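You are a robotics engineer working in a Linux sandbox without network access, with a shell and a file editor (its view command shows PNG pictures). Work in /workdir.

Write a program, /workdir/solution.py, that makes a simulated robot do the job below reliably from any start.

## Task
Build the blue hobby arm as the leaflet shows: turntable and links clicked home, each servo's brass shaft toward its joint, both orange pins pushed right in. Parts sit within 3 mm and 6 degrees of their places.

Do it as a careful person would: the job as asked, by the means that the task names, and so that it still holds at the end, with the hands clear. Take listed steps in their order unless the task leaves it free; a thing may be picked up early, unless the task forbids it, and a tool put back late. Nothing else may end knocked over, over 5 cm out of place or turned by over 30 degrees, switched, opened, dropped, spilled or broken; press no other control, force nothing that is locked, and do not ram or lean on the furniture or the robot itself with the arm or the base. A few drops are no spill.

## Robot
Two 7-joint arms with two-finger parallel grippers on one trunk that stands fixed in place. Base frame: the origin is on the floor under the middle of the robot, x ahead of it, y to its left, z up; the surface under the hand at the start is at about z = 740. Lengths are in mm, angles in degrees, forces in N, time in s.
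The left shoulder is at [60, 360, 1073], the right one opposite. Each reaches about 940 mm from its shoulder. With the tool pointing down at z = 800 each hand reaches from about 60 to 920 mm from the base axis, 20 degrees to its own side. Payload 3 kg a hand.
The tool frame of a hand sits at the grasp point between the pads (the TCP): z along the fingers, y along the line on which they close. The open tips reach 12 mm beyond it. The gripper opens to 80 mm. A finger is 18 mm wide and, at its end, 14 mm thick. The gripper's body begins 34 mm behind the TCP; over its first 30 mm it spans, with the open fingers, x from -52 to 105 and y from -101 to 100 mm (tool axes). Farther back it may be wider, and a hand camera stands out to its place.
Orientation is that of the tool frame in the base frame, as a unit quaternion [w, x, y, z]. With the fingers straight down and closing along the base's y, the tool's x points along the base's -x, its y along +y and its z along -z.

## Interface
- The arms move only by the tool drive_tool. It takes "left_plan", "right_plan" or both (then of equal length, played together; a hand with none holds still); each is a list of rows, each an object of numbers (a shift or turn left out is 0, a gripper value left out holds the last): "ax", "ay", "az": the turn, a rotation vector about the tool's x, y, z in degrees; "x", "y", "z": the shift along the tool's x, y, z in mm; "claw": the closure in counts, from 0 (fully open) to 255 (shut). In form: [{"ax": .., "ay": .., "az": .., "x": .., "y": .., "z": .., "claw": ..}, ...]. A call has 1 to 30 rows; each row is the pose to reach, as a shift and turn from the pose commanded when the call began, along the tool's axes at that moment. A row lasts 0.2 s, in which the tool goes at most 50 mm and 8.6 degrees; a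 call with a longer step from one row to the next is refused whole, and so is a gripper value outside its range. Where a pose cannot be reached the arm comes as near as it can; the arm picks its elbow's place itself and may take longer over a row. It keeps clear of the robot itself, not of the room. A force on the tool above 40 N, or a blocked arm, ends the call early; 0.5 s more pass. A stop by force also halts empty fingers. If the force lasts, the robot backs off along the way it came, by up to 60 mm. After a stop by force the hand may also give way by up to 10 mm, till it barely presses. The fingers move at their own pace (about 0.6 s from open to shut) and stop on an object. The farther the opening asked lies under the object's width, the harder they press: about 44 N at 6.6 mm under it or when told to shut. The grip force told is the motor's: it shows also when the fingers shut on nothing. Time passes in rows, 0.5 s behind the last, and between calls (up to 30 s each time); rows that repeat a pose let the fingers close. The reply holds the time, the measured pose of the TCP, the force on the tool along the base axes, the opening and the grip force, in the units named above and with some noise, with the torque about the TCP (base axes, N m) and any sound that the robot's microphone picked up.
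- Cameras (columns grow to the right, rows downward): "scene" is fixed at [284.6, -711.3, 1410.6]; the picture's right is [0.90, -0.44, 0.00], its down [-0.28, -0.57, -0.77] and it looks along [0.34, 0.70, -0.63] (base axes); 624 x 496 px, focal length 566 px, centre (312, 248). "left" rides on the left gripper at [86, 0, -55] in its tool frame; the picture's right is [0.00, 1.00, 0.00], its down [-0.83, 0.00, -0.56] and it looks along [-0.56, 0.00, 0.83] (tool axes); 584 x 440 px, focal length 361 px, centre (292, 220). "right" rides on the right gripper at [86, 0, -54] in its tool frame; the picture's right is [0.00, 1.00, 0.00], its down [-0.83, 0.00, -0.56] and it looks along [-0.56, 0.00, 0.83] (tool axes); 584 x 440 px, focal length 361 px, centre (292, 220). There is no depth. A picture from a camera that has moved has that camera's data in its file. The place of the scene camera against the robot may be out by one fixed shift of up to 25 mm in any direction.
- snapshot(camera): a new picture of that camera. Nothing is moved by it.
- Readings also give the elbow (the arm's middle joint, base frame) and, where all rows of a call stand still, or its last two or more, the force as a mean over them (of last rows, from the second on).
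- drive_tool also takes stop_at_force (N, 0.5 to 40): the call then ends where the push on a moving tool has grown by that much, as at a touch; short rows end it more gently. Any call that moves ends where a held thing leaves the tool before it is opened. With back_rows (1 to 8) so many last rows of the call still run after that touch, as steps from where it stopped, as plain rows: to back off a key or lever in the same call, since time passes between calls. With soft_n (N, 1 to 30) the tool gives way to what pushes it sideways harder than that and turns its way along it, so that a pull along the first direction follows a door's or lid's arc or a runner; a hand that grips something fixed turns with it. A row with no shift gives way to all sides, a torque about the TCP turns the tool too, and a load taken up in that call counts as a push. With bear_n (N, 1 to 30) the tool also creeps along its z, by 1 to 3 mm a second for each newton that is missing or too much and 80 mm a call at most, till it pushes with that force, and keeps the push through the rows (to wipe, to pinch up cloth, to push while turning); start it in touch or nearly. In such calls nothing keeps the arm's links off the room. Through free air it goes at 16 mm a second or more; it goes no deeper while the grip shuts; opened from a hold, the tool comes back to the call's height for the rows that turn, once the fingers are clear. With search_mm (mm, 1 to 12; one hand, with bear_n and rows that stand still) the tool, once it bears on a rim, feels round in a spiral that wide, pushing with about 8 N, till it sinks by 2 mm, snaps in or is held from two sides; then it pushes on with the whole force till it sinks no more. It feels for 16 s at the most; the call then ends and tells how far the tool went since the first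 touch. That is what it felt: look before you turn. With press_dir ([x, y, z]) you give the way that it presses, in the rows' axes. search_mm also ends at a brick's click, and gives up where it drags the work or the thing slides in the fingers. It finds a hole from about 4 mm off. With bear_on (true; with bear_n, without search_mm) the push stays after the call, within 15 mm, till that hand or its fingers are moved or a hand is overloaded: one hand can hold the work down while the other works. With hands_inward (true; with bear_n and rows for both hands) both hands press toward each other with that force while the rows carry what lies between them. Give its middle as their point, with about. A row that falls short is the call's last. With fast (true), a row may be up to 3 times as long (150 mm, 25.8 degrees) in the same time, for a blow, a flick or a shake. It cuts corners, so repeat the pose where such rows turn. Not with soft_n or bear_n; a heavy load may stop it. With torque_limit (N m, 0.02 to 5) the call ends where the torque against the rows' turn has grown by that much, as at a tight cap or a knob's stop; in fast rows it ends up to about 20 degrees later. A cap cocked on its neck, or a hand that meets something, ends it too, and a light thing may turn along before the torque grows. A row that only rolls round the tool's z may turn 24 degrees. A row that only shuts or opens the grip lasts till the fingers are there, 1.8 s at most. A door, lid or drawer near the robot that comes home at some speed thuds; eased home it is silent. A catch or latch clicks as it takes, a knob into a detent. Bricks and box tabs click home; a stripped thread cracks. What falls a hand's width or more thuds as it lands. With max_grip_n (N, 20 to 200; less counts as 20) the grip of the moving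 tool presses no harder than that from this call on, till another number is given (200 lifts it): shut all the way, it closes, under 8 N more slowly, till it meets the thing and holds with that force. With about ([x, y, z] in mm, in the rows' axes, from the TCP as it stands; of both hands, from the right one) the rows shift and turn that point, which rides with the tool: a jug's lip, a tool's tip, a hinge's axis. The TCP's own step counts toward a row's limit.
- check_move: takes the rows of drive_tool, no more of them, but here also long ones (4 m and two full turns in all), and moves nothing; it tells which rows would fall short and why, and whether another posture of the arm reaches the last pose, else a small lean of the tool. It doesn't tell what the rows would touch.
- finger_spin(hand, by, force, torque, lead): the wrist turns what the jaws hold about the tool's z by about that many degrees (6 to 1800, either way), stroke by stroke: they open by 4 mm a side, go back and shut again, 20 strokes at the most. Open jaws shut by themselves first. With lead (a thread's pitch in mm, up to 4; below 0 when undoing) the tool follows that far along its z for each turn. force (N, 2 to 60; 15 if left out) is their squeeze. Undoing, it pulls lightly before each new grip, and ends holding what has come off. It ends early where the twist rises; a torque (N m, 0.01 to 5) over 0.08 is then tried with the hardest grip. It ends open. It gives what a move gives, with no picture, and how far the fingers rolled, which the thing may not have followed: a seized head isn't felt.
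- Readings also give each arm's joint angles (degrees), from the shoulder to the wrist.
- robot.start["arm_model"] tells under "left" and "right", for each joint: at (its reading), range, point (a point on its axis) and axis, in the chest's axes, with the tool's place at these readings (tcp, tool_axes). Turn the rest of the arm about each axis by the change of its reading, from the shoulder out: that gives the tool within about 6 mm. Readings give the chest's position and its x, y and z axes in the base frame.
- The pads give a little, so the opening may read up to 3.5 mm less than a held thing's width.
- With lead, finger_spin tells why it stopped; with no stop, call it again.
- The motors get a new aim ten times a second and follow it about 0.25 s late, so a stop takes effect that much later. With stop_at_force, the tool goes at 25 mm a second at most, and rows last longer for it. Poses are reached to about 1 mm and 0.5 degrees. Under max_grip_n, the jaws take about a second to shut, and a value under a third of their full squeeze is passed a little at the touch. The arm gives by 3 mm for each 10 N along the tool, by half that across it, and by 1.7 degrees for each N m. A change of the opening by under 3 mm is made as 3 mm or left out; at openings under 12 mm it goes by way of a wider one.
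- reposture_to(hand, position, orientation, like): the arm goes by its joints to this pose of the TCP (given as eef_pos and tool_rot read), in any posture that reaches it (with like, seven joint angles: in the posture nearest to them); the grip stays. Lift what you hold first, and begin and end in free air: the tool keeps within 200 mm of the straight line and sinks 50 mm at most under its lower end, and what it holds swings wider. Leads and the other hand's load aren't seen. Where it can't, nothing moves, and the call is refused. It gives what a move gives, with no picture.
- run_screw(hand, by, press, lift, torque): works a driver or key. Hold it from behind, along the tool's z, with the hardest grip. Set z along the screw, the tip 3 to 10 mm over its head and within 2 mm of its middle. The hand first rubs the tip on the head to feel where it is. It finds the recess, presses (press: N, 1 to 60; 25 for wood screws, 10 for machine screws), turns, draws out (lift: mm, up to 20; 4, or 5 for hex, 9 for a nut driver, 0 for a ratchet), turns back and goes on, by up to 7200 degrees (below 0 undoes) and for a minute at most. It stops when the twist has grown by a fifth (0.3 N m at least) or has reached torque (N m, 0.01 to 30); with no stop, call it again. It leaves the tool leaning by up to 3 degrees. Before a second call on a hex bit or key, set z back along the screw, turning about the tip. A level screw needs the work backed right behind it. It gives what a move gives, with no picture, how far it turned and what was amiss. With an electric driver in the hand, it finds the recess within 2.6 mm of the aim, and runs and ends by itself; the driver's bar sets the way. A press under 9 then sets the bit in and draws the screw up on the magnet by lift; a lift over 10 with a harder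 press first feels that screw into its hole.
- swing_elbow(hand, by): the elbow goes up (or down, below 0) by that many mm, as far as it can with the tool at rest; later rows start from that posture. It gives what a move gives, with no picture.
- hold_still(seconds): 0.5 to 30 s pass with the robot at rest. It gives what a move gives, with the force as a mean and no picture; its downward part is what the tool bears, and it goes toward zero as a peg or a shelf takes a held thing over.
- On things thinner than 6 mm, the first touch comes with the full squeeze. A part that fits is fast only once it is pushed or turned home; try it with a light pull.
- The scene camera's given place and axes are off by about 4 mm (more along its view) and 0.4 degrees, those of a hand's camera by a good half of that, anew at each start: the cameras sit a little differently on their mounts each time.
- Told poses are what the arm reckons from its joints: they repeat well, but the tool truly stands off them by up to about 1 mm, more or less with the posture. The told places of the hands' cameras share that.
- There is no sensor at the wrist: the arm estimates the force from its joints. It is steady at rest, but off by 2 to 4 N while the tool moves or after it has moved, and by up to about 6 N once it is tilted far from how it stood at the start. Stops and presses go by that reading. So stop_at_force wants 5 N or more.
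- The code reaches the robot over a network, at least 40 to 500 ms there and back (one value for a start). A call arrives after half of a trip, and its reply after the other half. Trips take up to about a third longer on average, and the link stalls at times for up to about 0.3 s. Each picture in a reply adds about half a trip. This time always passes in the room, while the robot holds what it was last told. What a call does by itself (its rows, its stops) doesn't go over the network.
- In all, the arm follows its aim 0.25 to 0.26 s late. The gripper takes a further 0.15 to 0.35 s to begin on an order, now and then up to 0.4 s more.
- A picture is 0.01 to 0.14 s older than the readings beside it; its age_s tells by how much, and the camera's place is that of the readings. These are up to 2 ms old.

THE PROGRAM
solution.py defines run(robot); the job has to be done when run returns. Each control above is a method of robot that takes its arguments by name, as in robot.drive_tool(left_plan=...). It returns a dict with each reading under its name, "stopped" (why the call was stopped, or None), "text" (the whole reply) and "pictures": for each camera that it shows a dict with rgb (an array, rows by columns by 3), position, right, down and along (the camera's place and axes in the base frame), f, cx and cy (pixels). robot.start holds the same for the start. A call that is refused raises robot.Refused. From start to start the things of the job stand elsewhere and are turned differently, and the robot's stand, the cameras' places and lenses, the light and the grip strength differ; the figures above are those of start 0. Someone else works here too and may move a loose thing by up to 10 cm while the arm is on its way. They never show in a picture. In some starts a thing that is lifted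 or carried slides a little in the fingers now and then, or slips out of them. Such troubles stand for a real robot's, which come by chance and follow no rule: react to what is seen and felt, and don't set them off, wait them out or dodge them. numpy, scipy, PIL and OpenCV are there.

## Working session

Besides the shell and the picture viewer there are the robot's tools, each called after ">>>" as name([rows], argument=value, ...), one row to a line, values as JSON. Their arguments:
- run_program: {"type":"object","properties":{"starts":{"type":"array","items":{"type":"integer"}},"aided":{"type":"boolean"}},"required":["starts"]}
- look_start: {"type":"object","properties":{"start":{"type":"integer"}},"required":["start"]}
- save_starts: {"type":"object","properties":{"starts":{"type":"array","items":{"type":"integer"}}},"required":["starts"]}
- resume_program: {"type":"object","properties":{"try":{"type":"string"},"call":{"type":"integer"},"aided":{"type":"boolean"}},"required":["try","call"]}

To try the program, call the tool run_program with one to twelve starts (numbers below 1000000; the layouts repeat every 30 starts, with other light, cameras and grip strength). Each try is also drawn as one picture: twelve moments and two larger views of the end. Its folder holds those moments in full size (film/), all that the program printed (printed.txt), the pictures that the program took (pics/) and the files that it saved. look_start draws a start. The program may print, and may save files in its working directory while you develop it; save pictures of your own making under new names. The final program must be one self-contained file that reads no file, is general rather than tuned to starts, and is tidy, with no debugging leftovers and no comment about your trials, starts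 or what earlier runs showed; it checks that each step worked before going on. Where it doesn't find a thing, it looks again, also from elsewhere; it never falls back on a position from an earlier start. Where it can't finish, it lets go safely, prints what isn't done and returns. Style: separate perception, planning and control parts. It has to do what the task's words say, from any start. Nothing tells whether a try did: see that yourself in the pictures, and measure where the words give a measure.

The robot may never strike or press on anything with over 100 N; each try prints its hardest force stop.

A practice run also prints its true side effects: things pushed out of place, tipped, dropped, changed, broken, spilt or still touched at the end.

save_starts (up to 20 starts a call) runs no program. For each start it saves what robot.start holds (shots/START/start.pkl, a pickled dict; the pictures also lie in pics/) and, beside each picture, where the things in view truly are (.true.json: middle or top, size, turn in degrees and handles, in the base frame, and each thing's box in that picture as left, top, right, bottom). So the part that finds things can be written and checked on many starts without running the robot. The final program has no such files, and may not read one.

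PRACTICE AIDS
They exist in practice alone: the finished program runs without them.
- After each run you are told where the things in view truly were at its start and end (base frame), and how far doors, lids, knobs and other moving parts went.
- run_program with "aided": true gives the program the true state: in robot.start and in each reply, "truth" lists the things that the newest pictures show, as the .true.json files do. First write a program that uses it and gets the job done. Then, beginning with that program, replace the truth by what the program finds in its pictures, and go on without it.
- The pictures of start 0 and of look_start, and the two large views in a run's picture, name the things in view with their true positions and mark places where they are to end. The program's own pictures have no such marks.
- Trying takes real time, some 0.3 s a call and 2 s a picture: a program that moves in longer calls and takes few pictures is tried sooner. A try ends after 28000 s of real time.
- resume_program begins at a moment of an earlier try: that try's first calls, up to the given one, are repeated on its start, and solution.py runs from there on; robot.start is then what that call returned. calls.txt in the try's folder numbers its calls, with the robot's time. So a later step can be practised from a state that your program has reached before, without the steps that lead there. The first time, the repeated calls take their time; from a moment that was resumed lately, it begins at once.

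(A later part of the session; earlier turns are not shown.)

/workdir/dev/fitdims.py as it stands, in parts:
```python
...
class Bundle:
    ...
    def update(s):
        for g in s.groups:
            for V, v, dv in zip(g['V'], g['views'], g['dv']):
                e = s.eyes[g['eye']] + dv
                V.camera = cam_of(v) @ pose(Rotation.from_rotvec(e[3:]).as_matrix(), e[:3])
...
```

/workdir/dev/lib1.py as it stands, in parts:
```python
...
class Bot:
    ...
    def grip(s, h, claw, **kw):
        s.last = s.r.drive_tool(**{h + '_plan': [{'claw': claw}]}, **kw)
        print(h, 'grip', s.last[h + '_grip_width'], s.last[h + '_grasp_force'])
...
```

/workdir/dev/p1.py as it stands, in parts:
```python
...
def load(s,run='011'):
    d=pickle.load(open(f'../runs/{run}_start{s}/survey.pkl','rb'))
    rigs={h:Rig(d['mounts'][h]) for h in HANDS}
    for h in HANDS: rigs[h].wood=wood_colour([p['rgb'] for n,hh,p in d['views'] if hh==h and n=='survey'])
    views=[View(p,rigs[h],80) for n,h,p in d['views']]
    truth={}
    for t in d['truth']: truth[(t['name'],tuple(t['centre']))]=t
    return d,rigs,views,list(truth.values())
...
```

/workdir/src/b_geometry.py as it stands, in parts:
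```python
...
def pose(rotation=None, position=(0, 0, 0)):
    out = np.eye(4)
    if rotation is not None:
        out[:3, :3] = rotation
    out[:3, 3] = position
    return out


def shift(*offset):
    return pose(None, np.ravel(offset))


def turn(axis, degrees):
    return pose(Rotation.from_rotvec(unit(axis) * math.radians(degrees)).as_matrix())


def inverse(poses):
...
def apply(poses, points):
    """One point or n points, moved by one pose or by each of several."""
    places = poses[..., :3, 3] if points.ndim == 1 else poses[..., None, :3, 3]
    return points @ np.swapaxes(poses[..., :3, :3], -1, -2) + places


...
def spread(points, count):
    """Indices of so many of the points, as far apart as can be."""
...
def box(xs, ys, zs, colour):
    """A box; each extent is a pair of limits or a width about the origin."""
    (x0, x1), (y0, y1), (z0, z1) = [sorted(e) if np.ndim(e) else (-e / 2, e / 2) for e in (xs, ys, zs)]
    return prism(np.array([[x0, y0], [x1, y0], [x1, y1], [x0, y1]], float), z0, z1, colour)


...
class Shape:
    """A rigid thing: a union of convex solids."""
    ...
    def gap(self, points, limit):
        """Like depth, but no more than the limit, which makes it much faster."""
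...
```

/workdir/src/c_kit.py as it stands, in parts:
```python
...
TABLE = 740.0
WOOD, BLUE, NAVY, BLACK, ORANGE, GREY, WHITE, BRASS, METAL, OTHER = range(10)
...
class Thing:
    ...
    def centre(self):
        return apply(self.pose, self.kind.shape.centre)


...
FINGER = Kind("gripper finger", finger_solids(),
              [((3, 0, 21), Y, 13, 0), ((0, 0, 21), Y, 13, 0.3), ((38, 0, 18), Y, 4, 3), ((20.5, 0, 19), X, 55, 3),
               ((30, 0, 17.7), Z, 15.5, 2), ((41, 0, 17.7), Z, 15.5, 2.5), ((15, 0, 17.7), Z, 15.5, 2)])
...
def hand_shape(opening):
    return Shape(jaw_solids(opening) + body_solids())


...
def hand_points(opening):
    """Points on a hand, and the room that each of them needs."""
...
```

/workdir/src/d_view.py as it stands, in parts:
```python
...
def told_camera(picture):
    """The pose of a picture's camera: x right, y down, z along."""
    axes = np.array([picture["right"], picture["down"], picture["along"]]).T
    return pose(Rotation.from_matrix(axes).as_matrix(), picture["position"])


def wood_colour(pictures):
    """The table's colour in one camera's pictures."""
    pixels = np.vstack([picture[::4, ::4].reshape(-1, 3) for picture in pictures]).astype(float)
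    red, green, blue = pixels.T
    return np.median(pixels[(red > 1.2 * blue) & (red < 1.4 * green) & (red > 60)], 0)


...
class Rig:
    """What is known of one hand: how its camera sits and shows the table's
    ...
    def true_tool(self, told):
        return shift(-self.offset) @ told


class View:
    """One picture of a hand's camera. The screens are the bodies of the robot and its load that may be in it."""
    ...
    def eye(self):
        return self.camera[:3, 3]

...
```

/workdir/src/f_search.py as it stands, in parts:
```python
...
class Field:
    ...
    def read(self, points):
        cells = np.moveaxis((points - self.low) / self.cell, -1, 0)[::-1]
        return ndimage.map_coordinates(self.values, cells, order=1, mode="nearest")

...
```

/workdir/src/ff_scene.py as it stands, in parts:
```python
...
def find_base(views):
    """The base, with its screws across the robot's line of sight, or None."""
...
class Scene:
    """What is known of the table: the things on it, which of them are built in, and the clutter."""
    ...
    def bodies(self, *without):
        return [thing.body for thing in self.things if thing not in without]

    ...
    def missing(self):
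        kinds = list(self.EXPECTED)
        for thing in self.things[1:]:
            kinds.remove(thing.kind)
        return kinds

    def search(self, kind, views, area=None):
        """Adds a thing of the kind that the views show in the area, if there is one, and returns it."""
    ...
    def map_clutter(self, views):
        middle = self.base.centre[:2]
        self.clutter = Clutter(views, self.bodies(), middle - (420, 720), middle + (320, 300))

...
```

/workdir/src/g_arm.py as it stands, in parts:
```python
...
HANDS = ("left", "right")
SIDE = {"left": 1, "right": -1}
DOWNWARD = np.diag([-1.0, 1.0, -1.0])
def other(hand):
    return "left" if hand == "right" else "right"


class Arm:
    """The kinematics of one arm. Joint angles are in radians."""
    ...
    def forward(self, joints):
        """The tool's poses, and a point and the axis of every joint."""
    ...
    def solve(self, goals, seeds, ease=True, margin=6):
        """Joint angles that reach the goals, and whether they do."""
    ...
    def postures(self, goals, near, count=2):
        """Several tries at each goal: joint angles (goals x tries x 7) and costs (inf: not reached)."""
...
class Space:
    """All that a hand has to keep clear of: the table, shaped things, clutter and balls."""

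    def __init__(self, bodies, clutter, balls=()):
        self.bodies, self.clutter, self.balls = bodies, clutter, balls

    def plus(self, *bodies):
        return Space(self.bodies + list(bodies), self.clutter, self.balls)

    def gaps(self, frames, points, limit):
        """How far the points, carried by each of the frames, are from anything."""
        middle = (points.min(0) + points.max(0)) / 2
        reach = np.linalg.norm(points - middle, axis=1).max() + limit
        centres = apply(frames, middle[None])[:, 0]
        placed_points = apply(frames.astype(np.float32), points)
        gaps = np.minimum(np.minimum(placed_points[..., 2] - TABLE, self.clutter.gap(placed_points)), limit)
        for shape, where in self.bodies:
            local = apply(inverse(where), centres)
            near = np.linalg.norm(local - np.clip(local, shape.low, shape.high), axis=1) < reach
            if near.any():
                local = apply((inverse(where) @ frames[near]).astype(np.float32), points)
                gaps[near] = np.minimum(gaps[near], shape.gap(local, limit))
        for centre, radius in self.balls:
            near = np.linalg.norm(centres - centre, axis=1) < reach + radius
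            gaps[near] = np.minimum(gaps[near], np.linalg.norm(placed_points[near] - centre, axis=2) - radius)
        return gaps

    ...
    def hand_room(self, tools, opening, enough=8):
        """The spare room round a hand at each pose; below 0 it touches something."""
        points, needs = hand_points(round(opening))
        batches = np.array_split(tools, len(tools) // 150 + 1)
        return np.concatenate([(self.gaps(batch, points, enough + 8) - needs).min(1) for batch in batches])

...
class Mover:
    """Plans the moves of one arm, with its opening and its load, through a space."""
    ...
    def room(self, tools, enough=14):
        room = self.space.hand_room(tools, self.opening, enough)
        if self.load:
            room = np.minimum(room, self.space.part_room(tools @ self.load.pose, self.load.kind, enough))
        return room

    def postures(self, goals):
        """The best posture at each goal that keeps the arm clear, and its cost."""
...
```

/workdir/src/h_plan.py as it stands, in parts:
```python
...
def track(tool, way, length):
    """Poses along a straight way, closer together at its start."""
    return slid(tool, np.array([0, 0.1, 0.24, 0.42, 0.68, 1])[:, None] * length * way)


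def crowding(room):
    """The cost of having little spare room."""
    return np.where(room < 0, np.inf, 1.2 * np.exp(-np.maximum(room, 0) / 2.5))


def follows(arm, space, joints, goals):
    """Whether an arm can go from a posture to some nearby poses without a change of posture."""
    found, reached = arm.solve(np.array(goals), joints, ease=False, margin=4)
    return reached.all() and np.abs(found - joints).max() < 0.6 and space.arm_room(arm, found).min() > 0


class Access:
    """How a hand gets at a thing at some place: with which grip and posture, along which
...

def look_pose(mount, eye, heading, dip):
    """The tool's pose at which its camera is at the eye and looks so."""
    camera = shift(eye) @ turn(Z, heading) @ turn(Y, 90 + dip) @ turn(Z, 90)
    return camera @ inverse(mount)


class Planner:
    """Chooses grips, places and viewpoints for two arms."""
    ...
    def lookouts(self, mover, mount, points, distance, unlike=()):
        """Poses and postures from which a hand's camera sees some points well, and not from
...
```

```bash
cd /workdir; python3 - <<'E'
p='src/c_kit.py'; s=open(p).read()
s=s.replace("[((3, 0, 21), Y, 13, 0), ((0, 0, 21), Y, 13, 0.3), ((38, 0, 18), Y, 4, 3), ((20.5, 0, 19), X, 55, 3),",
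"[((10, 0, 21), Y, 13, 0), ((0, 0, 19), Y, 13, 0.3), ((38, 0, 18), Y, 4, 3), ((20.5, 0, 19), X, 55, 3),")
open(p,'w').write(s)
p='src/g_arm.py'; s=open(p).read()
s=s.replace("    def __init__(self, bodies, clutter, balls=()):","    def __init__(self, bodies, clutter=None, balls=()):")
s=s.replace('''        gaps = np.minimum(np.minimum(placed_points[..., 2] - TABLE, self.clutter.gap(placed_points)), limit)
''','''        gaps = np.minimum(placed_points[..., 2] - TABLE, limit)
        if self.clutter:
            gaps = np.minimum(gaps, self.clutter.gap(placed_points))
''')
s=s.replace('''    def gaps(self, frames, points, limit):''','''    def beside(self, arm, joints, opening):
        """This space with an arm standing in it."""
        tool, balls = arm.forward(joints)[0][0], zip(arm.balls(joints)[0], Arm.BALL_RADII)
        return Space(self.bodies + [(hand_shape(round(opening)), tool)], self.clutter, [*self.balls, *balls])

    def gaps(self, frames, points, limit):''')
open(p,'w').write(s)
p='src/h_plan.py'; s=open(p).read()
s=s.replace('''def look_pose(''','''def varied(accesses, count):
    """The cheapest accesses, less those whose grips are much like one of a cheaper access."""
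    left, kept = sorted(accesses, key=lambda access: access.cost + access.grip.cost), []
    features = np.array([[*access.grip.tool[:3, 3] / 7, *access.grip.tool[:3, ::2].ravel() / 0.35] for access in left])
    open_ones = np.ones(len(left), bool)
    while open_ones.any() and len(kept) < count:
        kept.append(left[open_ones.argmax()])
        open_ones &= np.linalg.norm(features - features[open_ones.argmax()], axis=1) > 1
    return kept


class Handover:
    """A part goes from the hand of one access to that of another, in the air near a spot."""

    SPARE = 12

    def __init__(self, giver, taker, spot, room):
        self.giver, self.taker, self.spot = giver, taker, spot
        self.cost = sum(access.cost + access.grip.cost for access in (giver, taker)) + 2 * crowding(room)
        self.where = self.postures = None

    def meetings(self):
        """Poses of the part at which each hand points to the other's side."""
        giving, taking = self.giver.grip.tool[:3, 2], self.taker.grip.tool[:3, 2]
        across = SIDE[self.taker.arm.hand] * Y
        level = pose(Rotation.align_vectors([across], [giving - taking])[0].as_matrix())
        level = level @ shift(-(self.giver.grip.tool + self.taker.grip.tool)[:3, 3] / 2)
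        return np.array([shift(self.spot + height * Z) @ turn(Z, yaw) @ turn(Y, roll) @ level
                         for height in (0, 70) for yaw in (0, -30, 30) for roll in range(0, 360, 30)])

    @cached_property
    def extra(self):
        """What a close check adds to the cost; it also settles where and in which postures the hands meet."""
        pair, kind = (self.giver, self.taker), self.taker.thing.kind
        for one, another in (pair, pair[::-1]):
            near = Space([(kind.shape, shift(2 * TABLE * Z)),
                          (hand_shape(another.grip.opening(self.SPARE)), shift(2 * TABLE * Z) @ another.grip.tool)])
            way = track(shift(2 * TABLE * Z) @ one.grip.tool, -one.grip.tool[:3, 2], Access.RETREAT)
            if near.hand_room(way, one.grip.opening(self.SPARE)).min() < 0:
                return np.inf
        if not np.isfinite(self.giver.extra + self.taker.extra):
            return np.inf
        space, places = self.taker.space, self.meetings()
        for access in pair:
            tools = places @ access.grip.tool
            places = places[(tools[:, 2, 2] < 0.35) & (space.hand_room(tools, 40, 30) > 25)]
            if not len(places):
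                return np.inf
        joints, costs = zip(*[Mover(a.arm, space, a.arm.home, 40).postures(places @ a.grip.tool) for a in pair])
        costs = sum(costs) + (places[:, 2, 3] - self.spot[2]) / 200
        for i in np.argsort(costs)[:min(6, np.isfinite(costs).sum())]:
            if all(self.keeps_clear(pair[a], joints[a][i], pair[1 - a], joints[1 - a][i], places[i]) for a in (0, 1)):
                self.where, self.postures = places[i], (joints[0][i], joints[1][i])
                return self.giver.extra + self.taker.extra + costs[i]
        return np.inf

    def keeps_clear(self, access, joints, another, its_joints, where):
        tool = where @ access.grip.tool
        links = Space([], balls=list(zip(another.arm.balls(its_joints)[0], Arm.BALL_RADII)))
        space = self.taker.space.beside(another.arm, its_joints, 40)
        return links.hand_room(tool[None], 40)[0] > 5 and follows(
            access.arm, space, joints, [tool, tool @ shift(-Access.RETREAT * Z)])


def handovers(givers, takers, spot):
    """The handovers from some accesses to others in which the hands seem to miss each other."""
    found = []
    for hand in HANDS:
        own = varied([access for access in givers if access.arm.hand == hand], 40)
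        others = varied([access for access in takers if access.arm.hand != hand], 150)
        points = hand_points(30)[0][spread(hand_points(30)[0], 260)]
        for giver in own if others else ():
            tools = (inverse(giver.grip.tool) @ np.array([taker.grip.tool for taker in others])).astype(np.float32)
            rooms = hand_shape(30).gap(apply(tools, points), 14).min(1) - 5
            found += [Handover(giver, taker, spot, room) for taker, room in zip(others, rooms) if room > 0]
    return found


def look_pose(''')
open(p,'w').write(s)
E
cat > src/i_machine.py <<'E'


# =============================================================== CONTROL


class Trouble(Exception):
    """Something did not go as planned."""


def rows_to(start, goal, pace, ending):
    """The rows that lead straight from one pose to another, slowly over so many mm at the end."""
    move = inverse(start) @ goal
    step = np.concatenate([move[:3, 3], Rotation.from_matrix(move[:3, :3]).as_rotvec(degrees=True)])
    length = max(np.linalg.norm(step[:3]), 2.5 * np.linalg.norm(step[3:]), 0.01)
    ending = min(ending, length)
    marks = [*np.linspace(0, length - ending, math.ceil((length - ending) / pace) + 1)[1:],
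             *np.linspace(length - ending, length, math.ceil(ending / 1.5) + 1)[1:], length, length]
    return [dict(zip(("x", "y", "z", "ax", "ay", "az"), (step * mark / length).tolist())) for mark in marks]


class Machine:
    """The robot's arms, jaws and cameras, with poses as the rigs correct them."""

    def __init__(self, robot):
        self.robot, self.readings = robot, dict(robot.start)
        self.arms = {hand: Arm(robot.start, hand) for hand in HANDS}
        self.rigs = {hand: Rig(inverse(self.told_tool(hand)) @ told_camera(robot.start["pictures"][hand]))
                     for hand in HANDS}

    def call(self, control, **arguments):
        try:
            reply = getattr(self.robot, control)(**arguments)
        except self.robot.Refused as refusal:
            raise Trouble(f"the robot refused a move: {refusal}") from None
        self.readings.update(reply)
        return reply

    def told_tool(self, hand):
        turned = Rotation.from_quat(np.roll(self.readings[hand + "_tool_rot"], -1))
        return pose(turned.as_matrix(), self.readings[hand + "_eef_pos"])

    def tool(self, hand):
        return self.rigs[hand].true_tool(self.told_tool(hand))

    def joints(self, hand):
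        return np.radians(self.readings[hand + "_joint angles"])

    def opening(self, hand):
        return float(np.clip(self.readings[hand + "_grip_width"], 0, 80))

    def picture(self, hand):
        return self.call("snapshot", camera=hand)["pictures"][hand]

    def drive(self, hand, rows, **how):
        return self.call("drive_tool", **{hand + "_plan": rows}, **how)

    def set_opening(self, hand, opening):
        self.drive(hand, [{"claw": round(255 * (1 - opening / 80))}] * 2)

    def glide(self, hand, goal, pace=12, ending=0, **how):
        """Moves the tool straight to a nearby pose; returns why it stopped early, if it did."""
        return self.drive(hand, rows_to(self.tool(hand), goal, pace, ending), **how)["stopped"]

    def feel(self, hand, goal, force=7, ending=14):
        """Glides gently, and stops at a touch; returns how far short of the goal the tool is."""
        self.glide(hand, goal, 5, ending, stop_at_force=force)
        return np.linalg.norm((self.tool(hand) - goal)[:3, 3])

    def bear(self, hand, way, force, rows=8, **how):
        """Pushes along a direction with a force."""
        return self.drive(hand, [{}] * rows, bear_n=force, press_dir=(way @ self.tool(hand)[:3, :3]).tolist(), **how)

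    def travel(self, mover, tool, joints):
        """Takes an arm through free air to a pose, in the posture nearest to these joints."""
        arm, hand = mover.arm, mover.arm.hand
        path = mover.path(arm.solve(tool[None], joints, ease=False, margin=3)[0][0])
        if path is None:
            raise Trouble(f"the {hand} arm has no free way")
        stages = [stage for start, end in zip([mover.joints] + path, path) for stage in mover.stages(start, end)]
        goals = [*arm.forward(np.array(stages))[0][:-1], shift(self.rigs[hand].offset) @ tool]
        for goal, posture in zip(goals, stages):
            turned = np.roll(Rotation.from_matrix(goal[:3, :3]).as_quat(), 1)
            reply = self.call("reposture_to", hand=hand, position=goal[:3, 3].tolist(), orientation=turned.tolist(),
                              like=np.degrees(posture).tolist())
            if reply["stopped"]:
                raise Trouble(f"the {hand} arm stopped: {reply['stopped']}")
E
cat > src/j_build.py <<'E'


# Camera places (x, y, heading, dip) high over the table: the first in the robot's frame, the others from the base.
FIRST_LOOKS = {"right": [(340, -240, 0, 56), (400, -300, 40, 56)], "left": [(340, -40, 0, 56), (400, 300, -40, 56)]}
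SURVEY = {"right": [(-130, -215, 0, 62), (-120, -480, 0, 56), (-60, -330, -45, 56), (-150, -535, 90, 56), (70, -495, 90, 56),
                    (100, -175, 135, 56), (30, -275, 180, 64), (-70, -75, -90, 60)],
          "left": [(-330, 225, -45, 56), (-110, 105, 0, 62), (-110, 385, -90, 56), (70, 285, -90, 56), (50, 45, 180, 64),
                   (-10, -75, 90, 60)]}
SURVEY_HEIGHT = TABLE + 370
BASE_LOOKS = [(0, 56, 260), (60, 50, 280), (140, 65, 240), (-70, 56, 260)]


def unseen_space(far):
    """What the arms keep out of till they have seen the table: all that is low, and the leaflet's side."""
    solids = box((0, 1300), 2000, (TABLE, TABLE + 135), OTHER) + box((far, 1300), 2000, (TABLE, TABLE + 265), OTHER)
    return Space([(Shape(solids), np.eye(4))])


class Worker:
    """Moves the arms about the scene, looks at it and handles its parts."""

    def __init__(self, robot):
        self.machine = Machine(robot)
        self.planner = Planner(self.machine.arms)
        self.scene, self.unseen = None, unseen_space(800)
        self.holder = self.load = self.width = None

    def space(self, *without):
        return self.unseen or Space(self.scene.bodies(*without), self.scene.clutter)

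    def held_bodies(self):
        return [(self.load.kind.shape, self.machine.tool(self.holder) @ self.load.pose)] if self.load else []

    def mover(self, hand):
        machine, idle = self.machine, other(hand)
        space = self.space().beside(machine.arms[idle], machine.joints(idle), machine.opening(idle))
        return Mover(machine.arms[hand], space.plus(*self.held_bodies()) if self.holder == idle else space,
                     machine.joints(hand), machine.opening(hand), self.load if self.holder == hand else None)

    def travel(self, hand, tool, joints):
        self.machine.travel(self.mover(hand), tool, joints)

    def try_travel(self, hand, tool):
        """Goes to a pose in any posture; returns whether it could."""
        mover = self.mover(hand)
        (joints,), (cost,) = mover.postures(tool[None])
        if not np.isfinite(cost) or mover.room(tool[None])[0] < 5 or mover.path(joints) is None:
            return False
        self.travel(hand, tool, joints)
        return True

    def park(self, hand):
        aside = pose(DOWNWARD, (330, 580 * SIDE[hand], 1130))
        if np.linalg.norm((self.machine.tool(hand) - aside)[:3, 3]) > 20 and not self.try_travel(hand, aside):
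            raise Trouble(f"the {hand} arm cannot get out of the way")

    def view(self, hand):
        machine, idle = self.machine, other(hand)
        screen = hand_shape(round(machine.opening(idle))), machine.tool(idle)
        return View(machine.picture(hand), machine.rigs[hand], machine.opening(hand), [screen])

    def views_from(self, hand, looks):
        """Views from those of some camera places (eye, heading, dip) that the hand can get to."""
        self.park(other(hand))
        mount = self.machine.rigs[hand].mount
        return [self.view(hand) for look in looks if self.try_travel(hand, look_pose(mount, *look))]

    def high_views(self, hand, origin, places):
        return self.views_from(hand, [((origin[0] + x, origin[1] + y, SURVEY_HEIGHT), heading, dip)
                                      for x, y, heading, dip in places])

    def learn_colours(self, views):
        for rig in self.machine.rigs.values():
            rig.wood = wood_colour([view.rgb for view in views if view.rig is rig])

    def survey(self):
        """Finds the base, calibrates the cameras on it, and finds all else on the table."""
        views, base = [], None
        for places in zip(*FIRST_LOOKS.values()):
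            if not base:
                for hand, place in zip(FIRST_LOOKS, places):
                    views += self.high_views(hand, (0, 0), [place])
                self.learn_colours(views)
                base = find_base(views)
        if not base:
            raise Trouble("the base is nowhere to be seen")
        self.unseen = unseen_space(base.centre[0] + 180)
        for hand in HANDS:
            views += self.high_views(hand, base.centre, SURVEY[hand])
            aims = [(-SIDE[hand] * heading, dip, far) for heading, dip, far in BASE_LOOKS]
            views += self.views_from(hand, [(base.centre - far * (turn(Z, heading) @ turn(Y, dip))[:3, 0], heading, dip)
                                            for heading, dip, far in aims])
        self.scene = Scene(base, views)
        for kind in self.scene.missing():
            self.scene.search(kind, views)
        self.scene.map_clutter(views)
        self.unseen = None
        return views

    def look_at(self, hand, mover, points, distance, unlike=()):
        """Takes a hand to where its camera sees some points well; returns whether it could."""
        for tool, joints in self.planner.lookouts(mover, self.machine.rigs[hand].mount, points, distance, unlike)[:6]:
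            if self.mover(hand).path(joints) is not None:
                self.travel(hand, tool, joints)
                return True
        return False

    def close_views(self, hand, points, count, distance, without=(), unlike=()):
        """So many views of some points from different sides, by this hand or else by the other."""
        views = []
        for hand in (hand, other(hand)):
            while len(views) < count:
                self.park(other(hand))
                mover = self.mover(hand)
                if not self.look_at(hand, mover, points, distance, [*unlike, *(view.eye for view in views)], without):
                    break
                views.append(self.view(hand))
        return views
E
```

```text
(no output)
```

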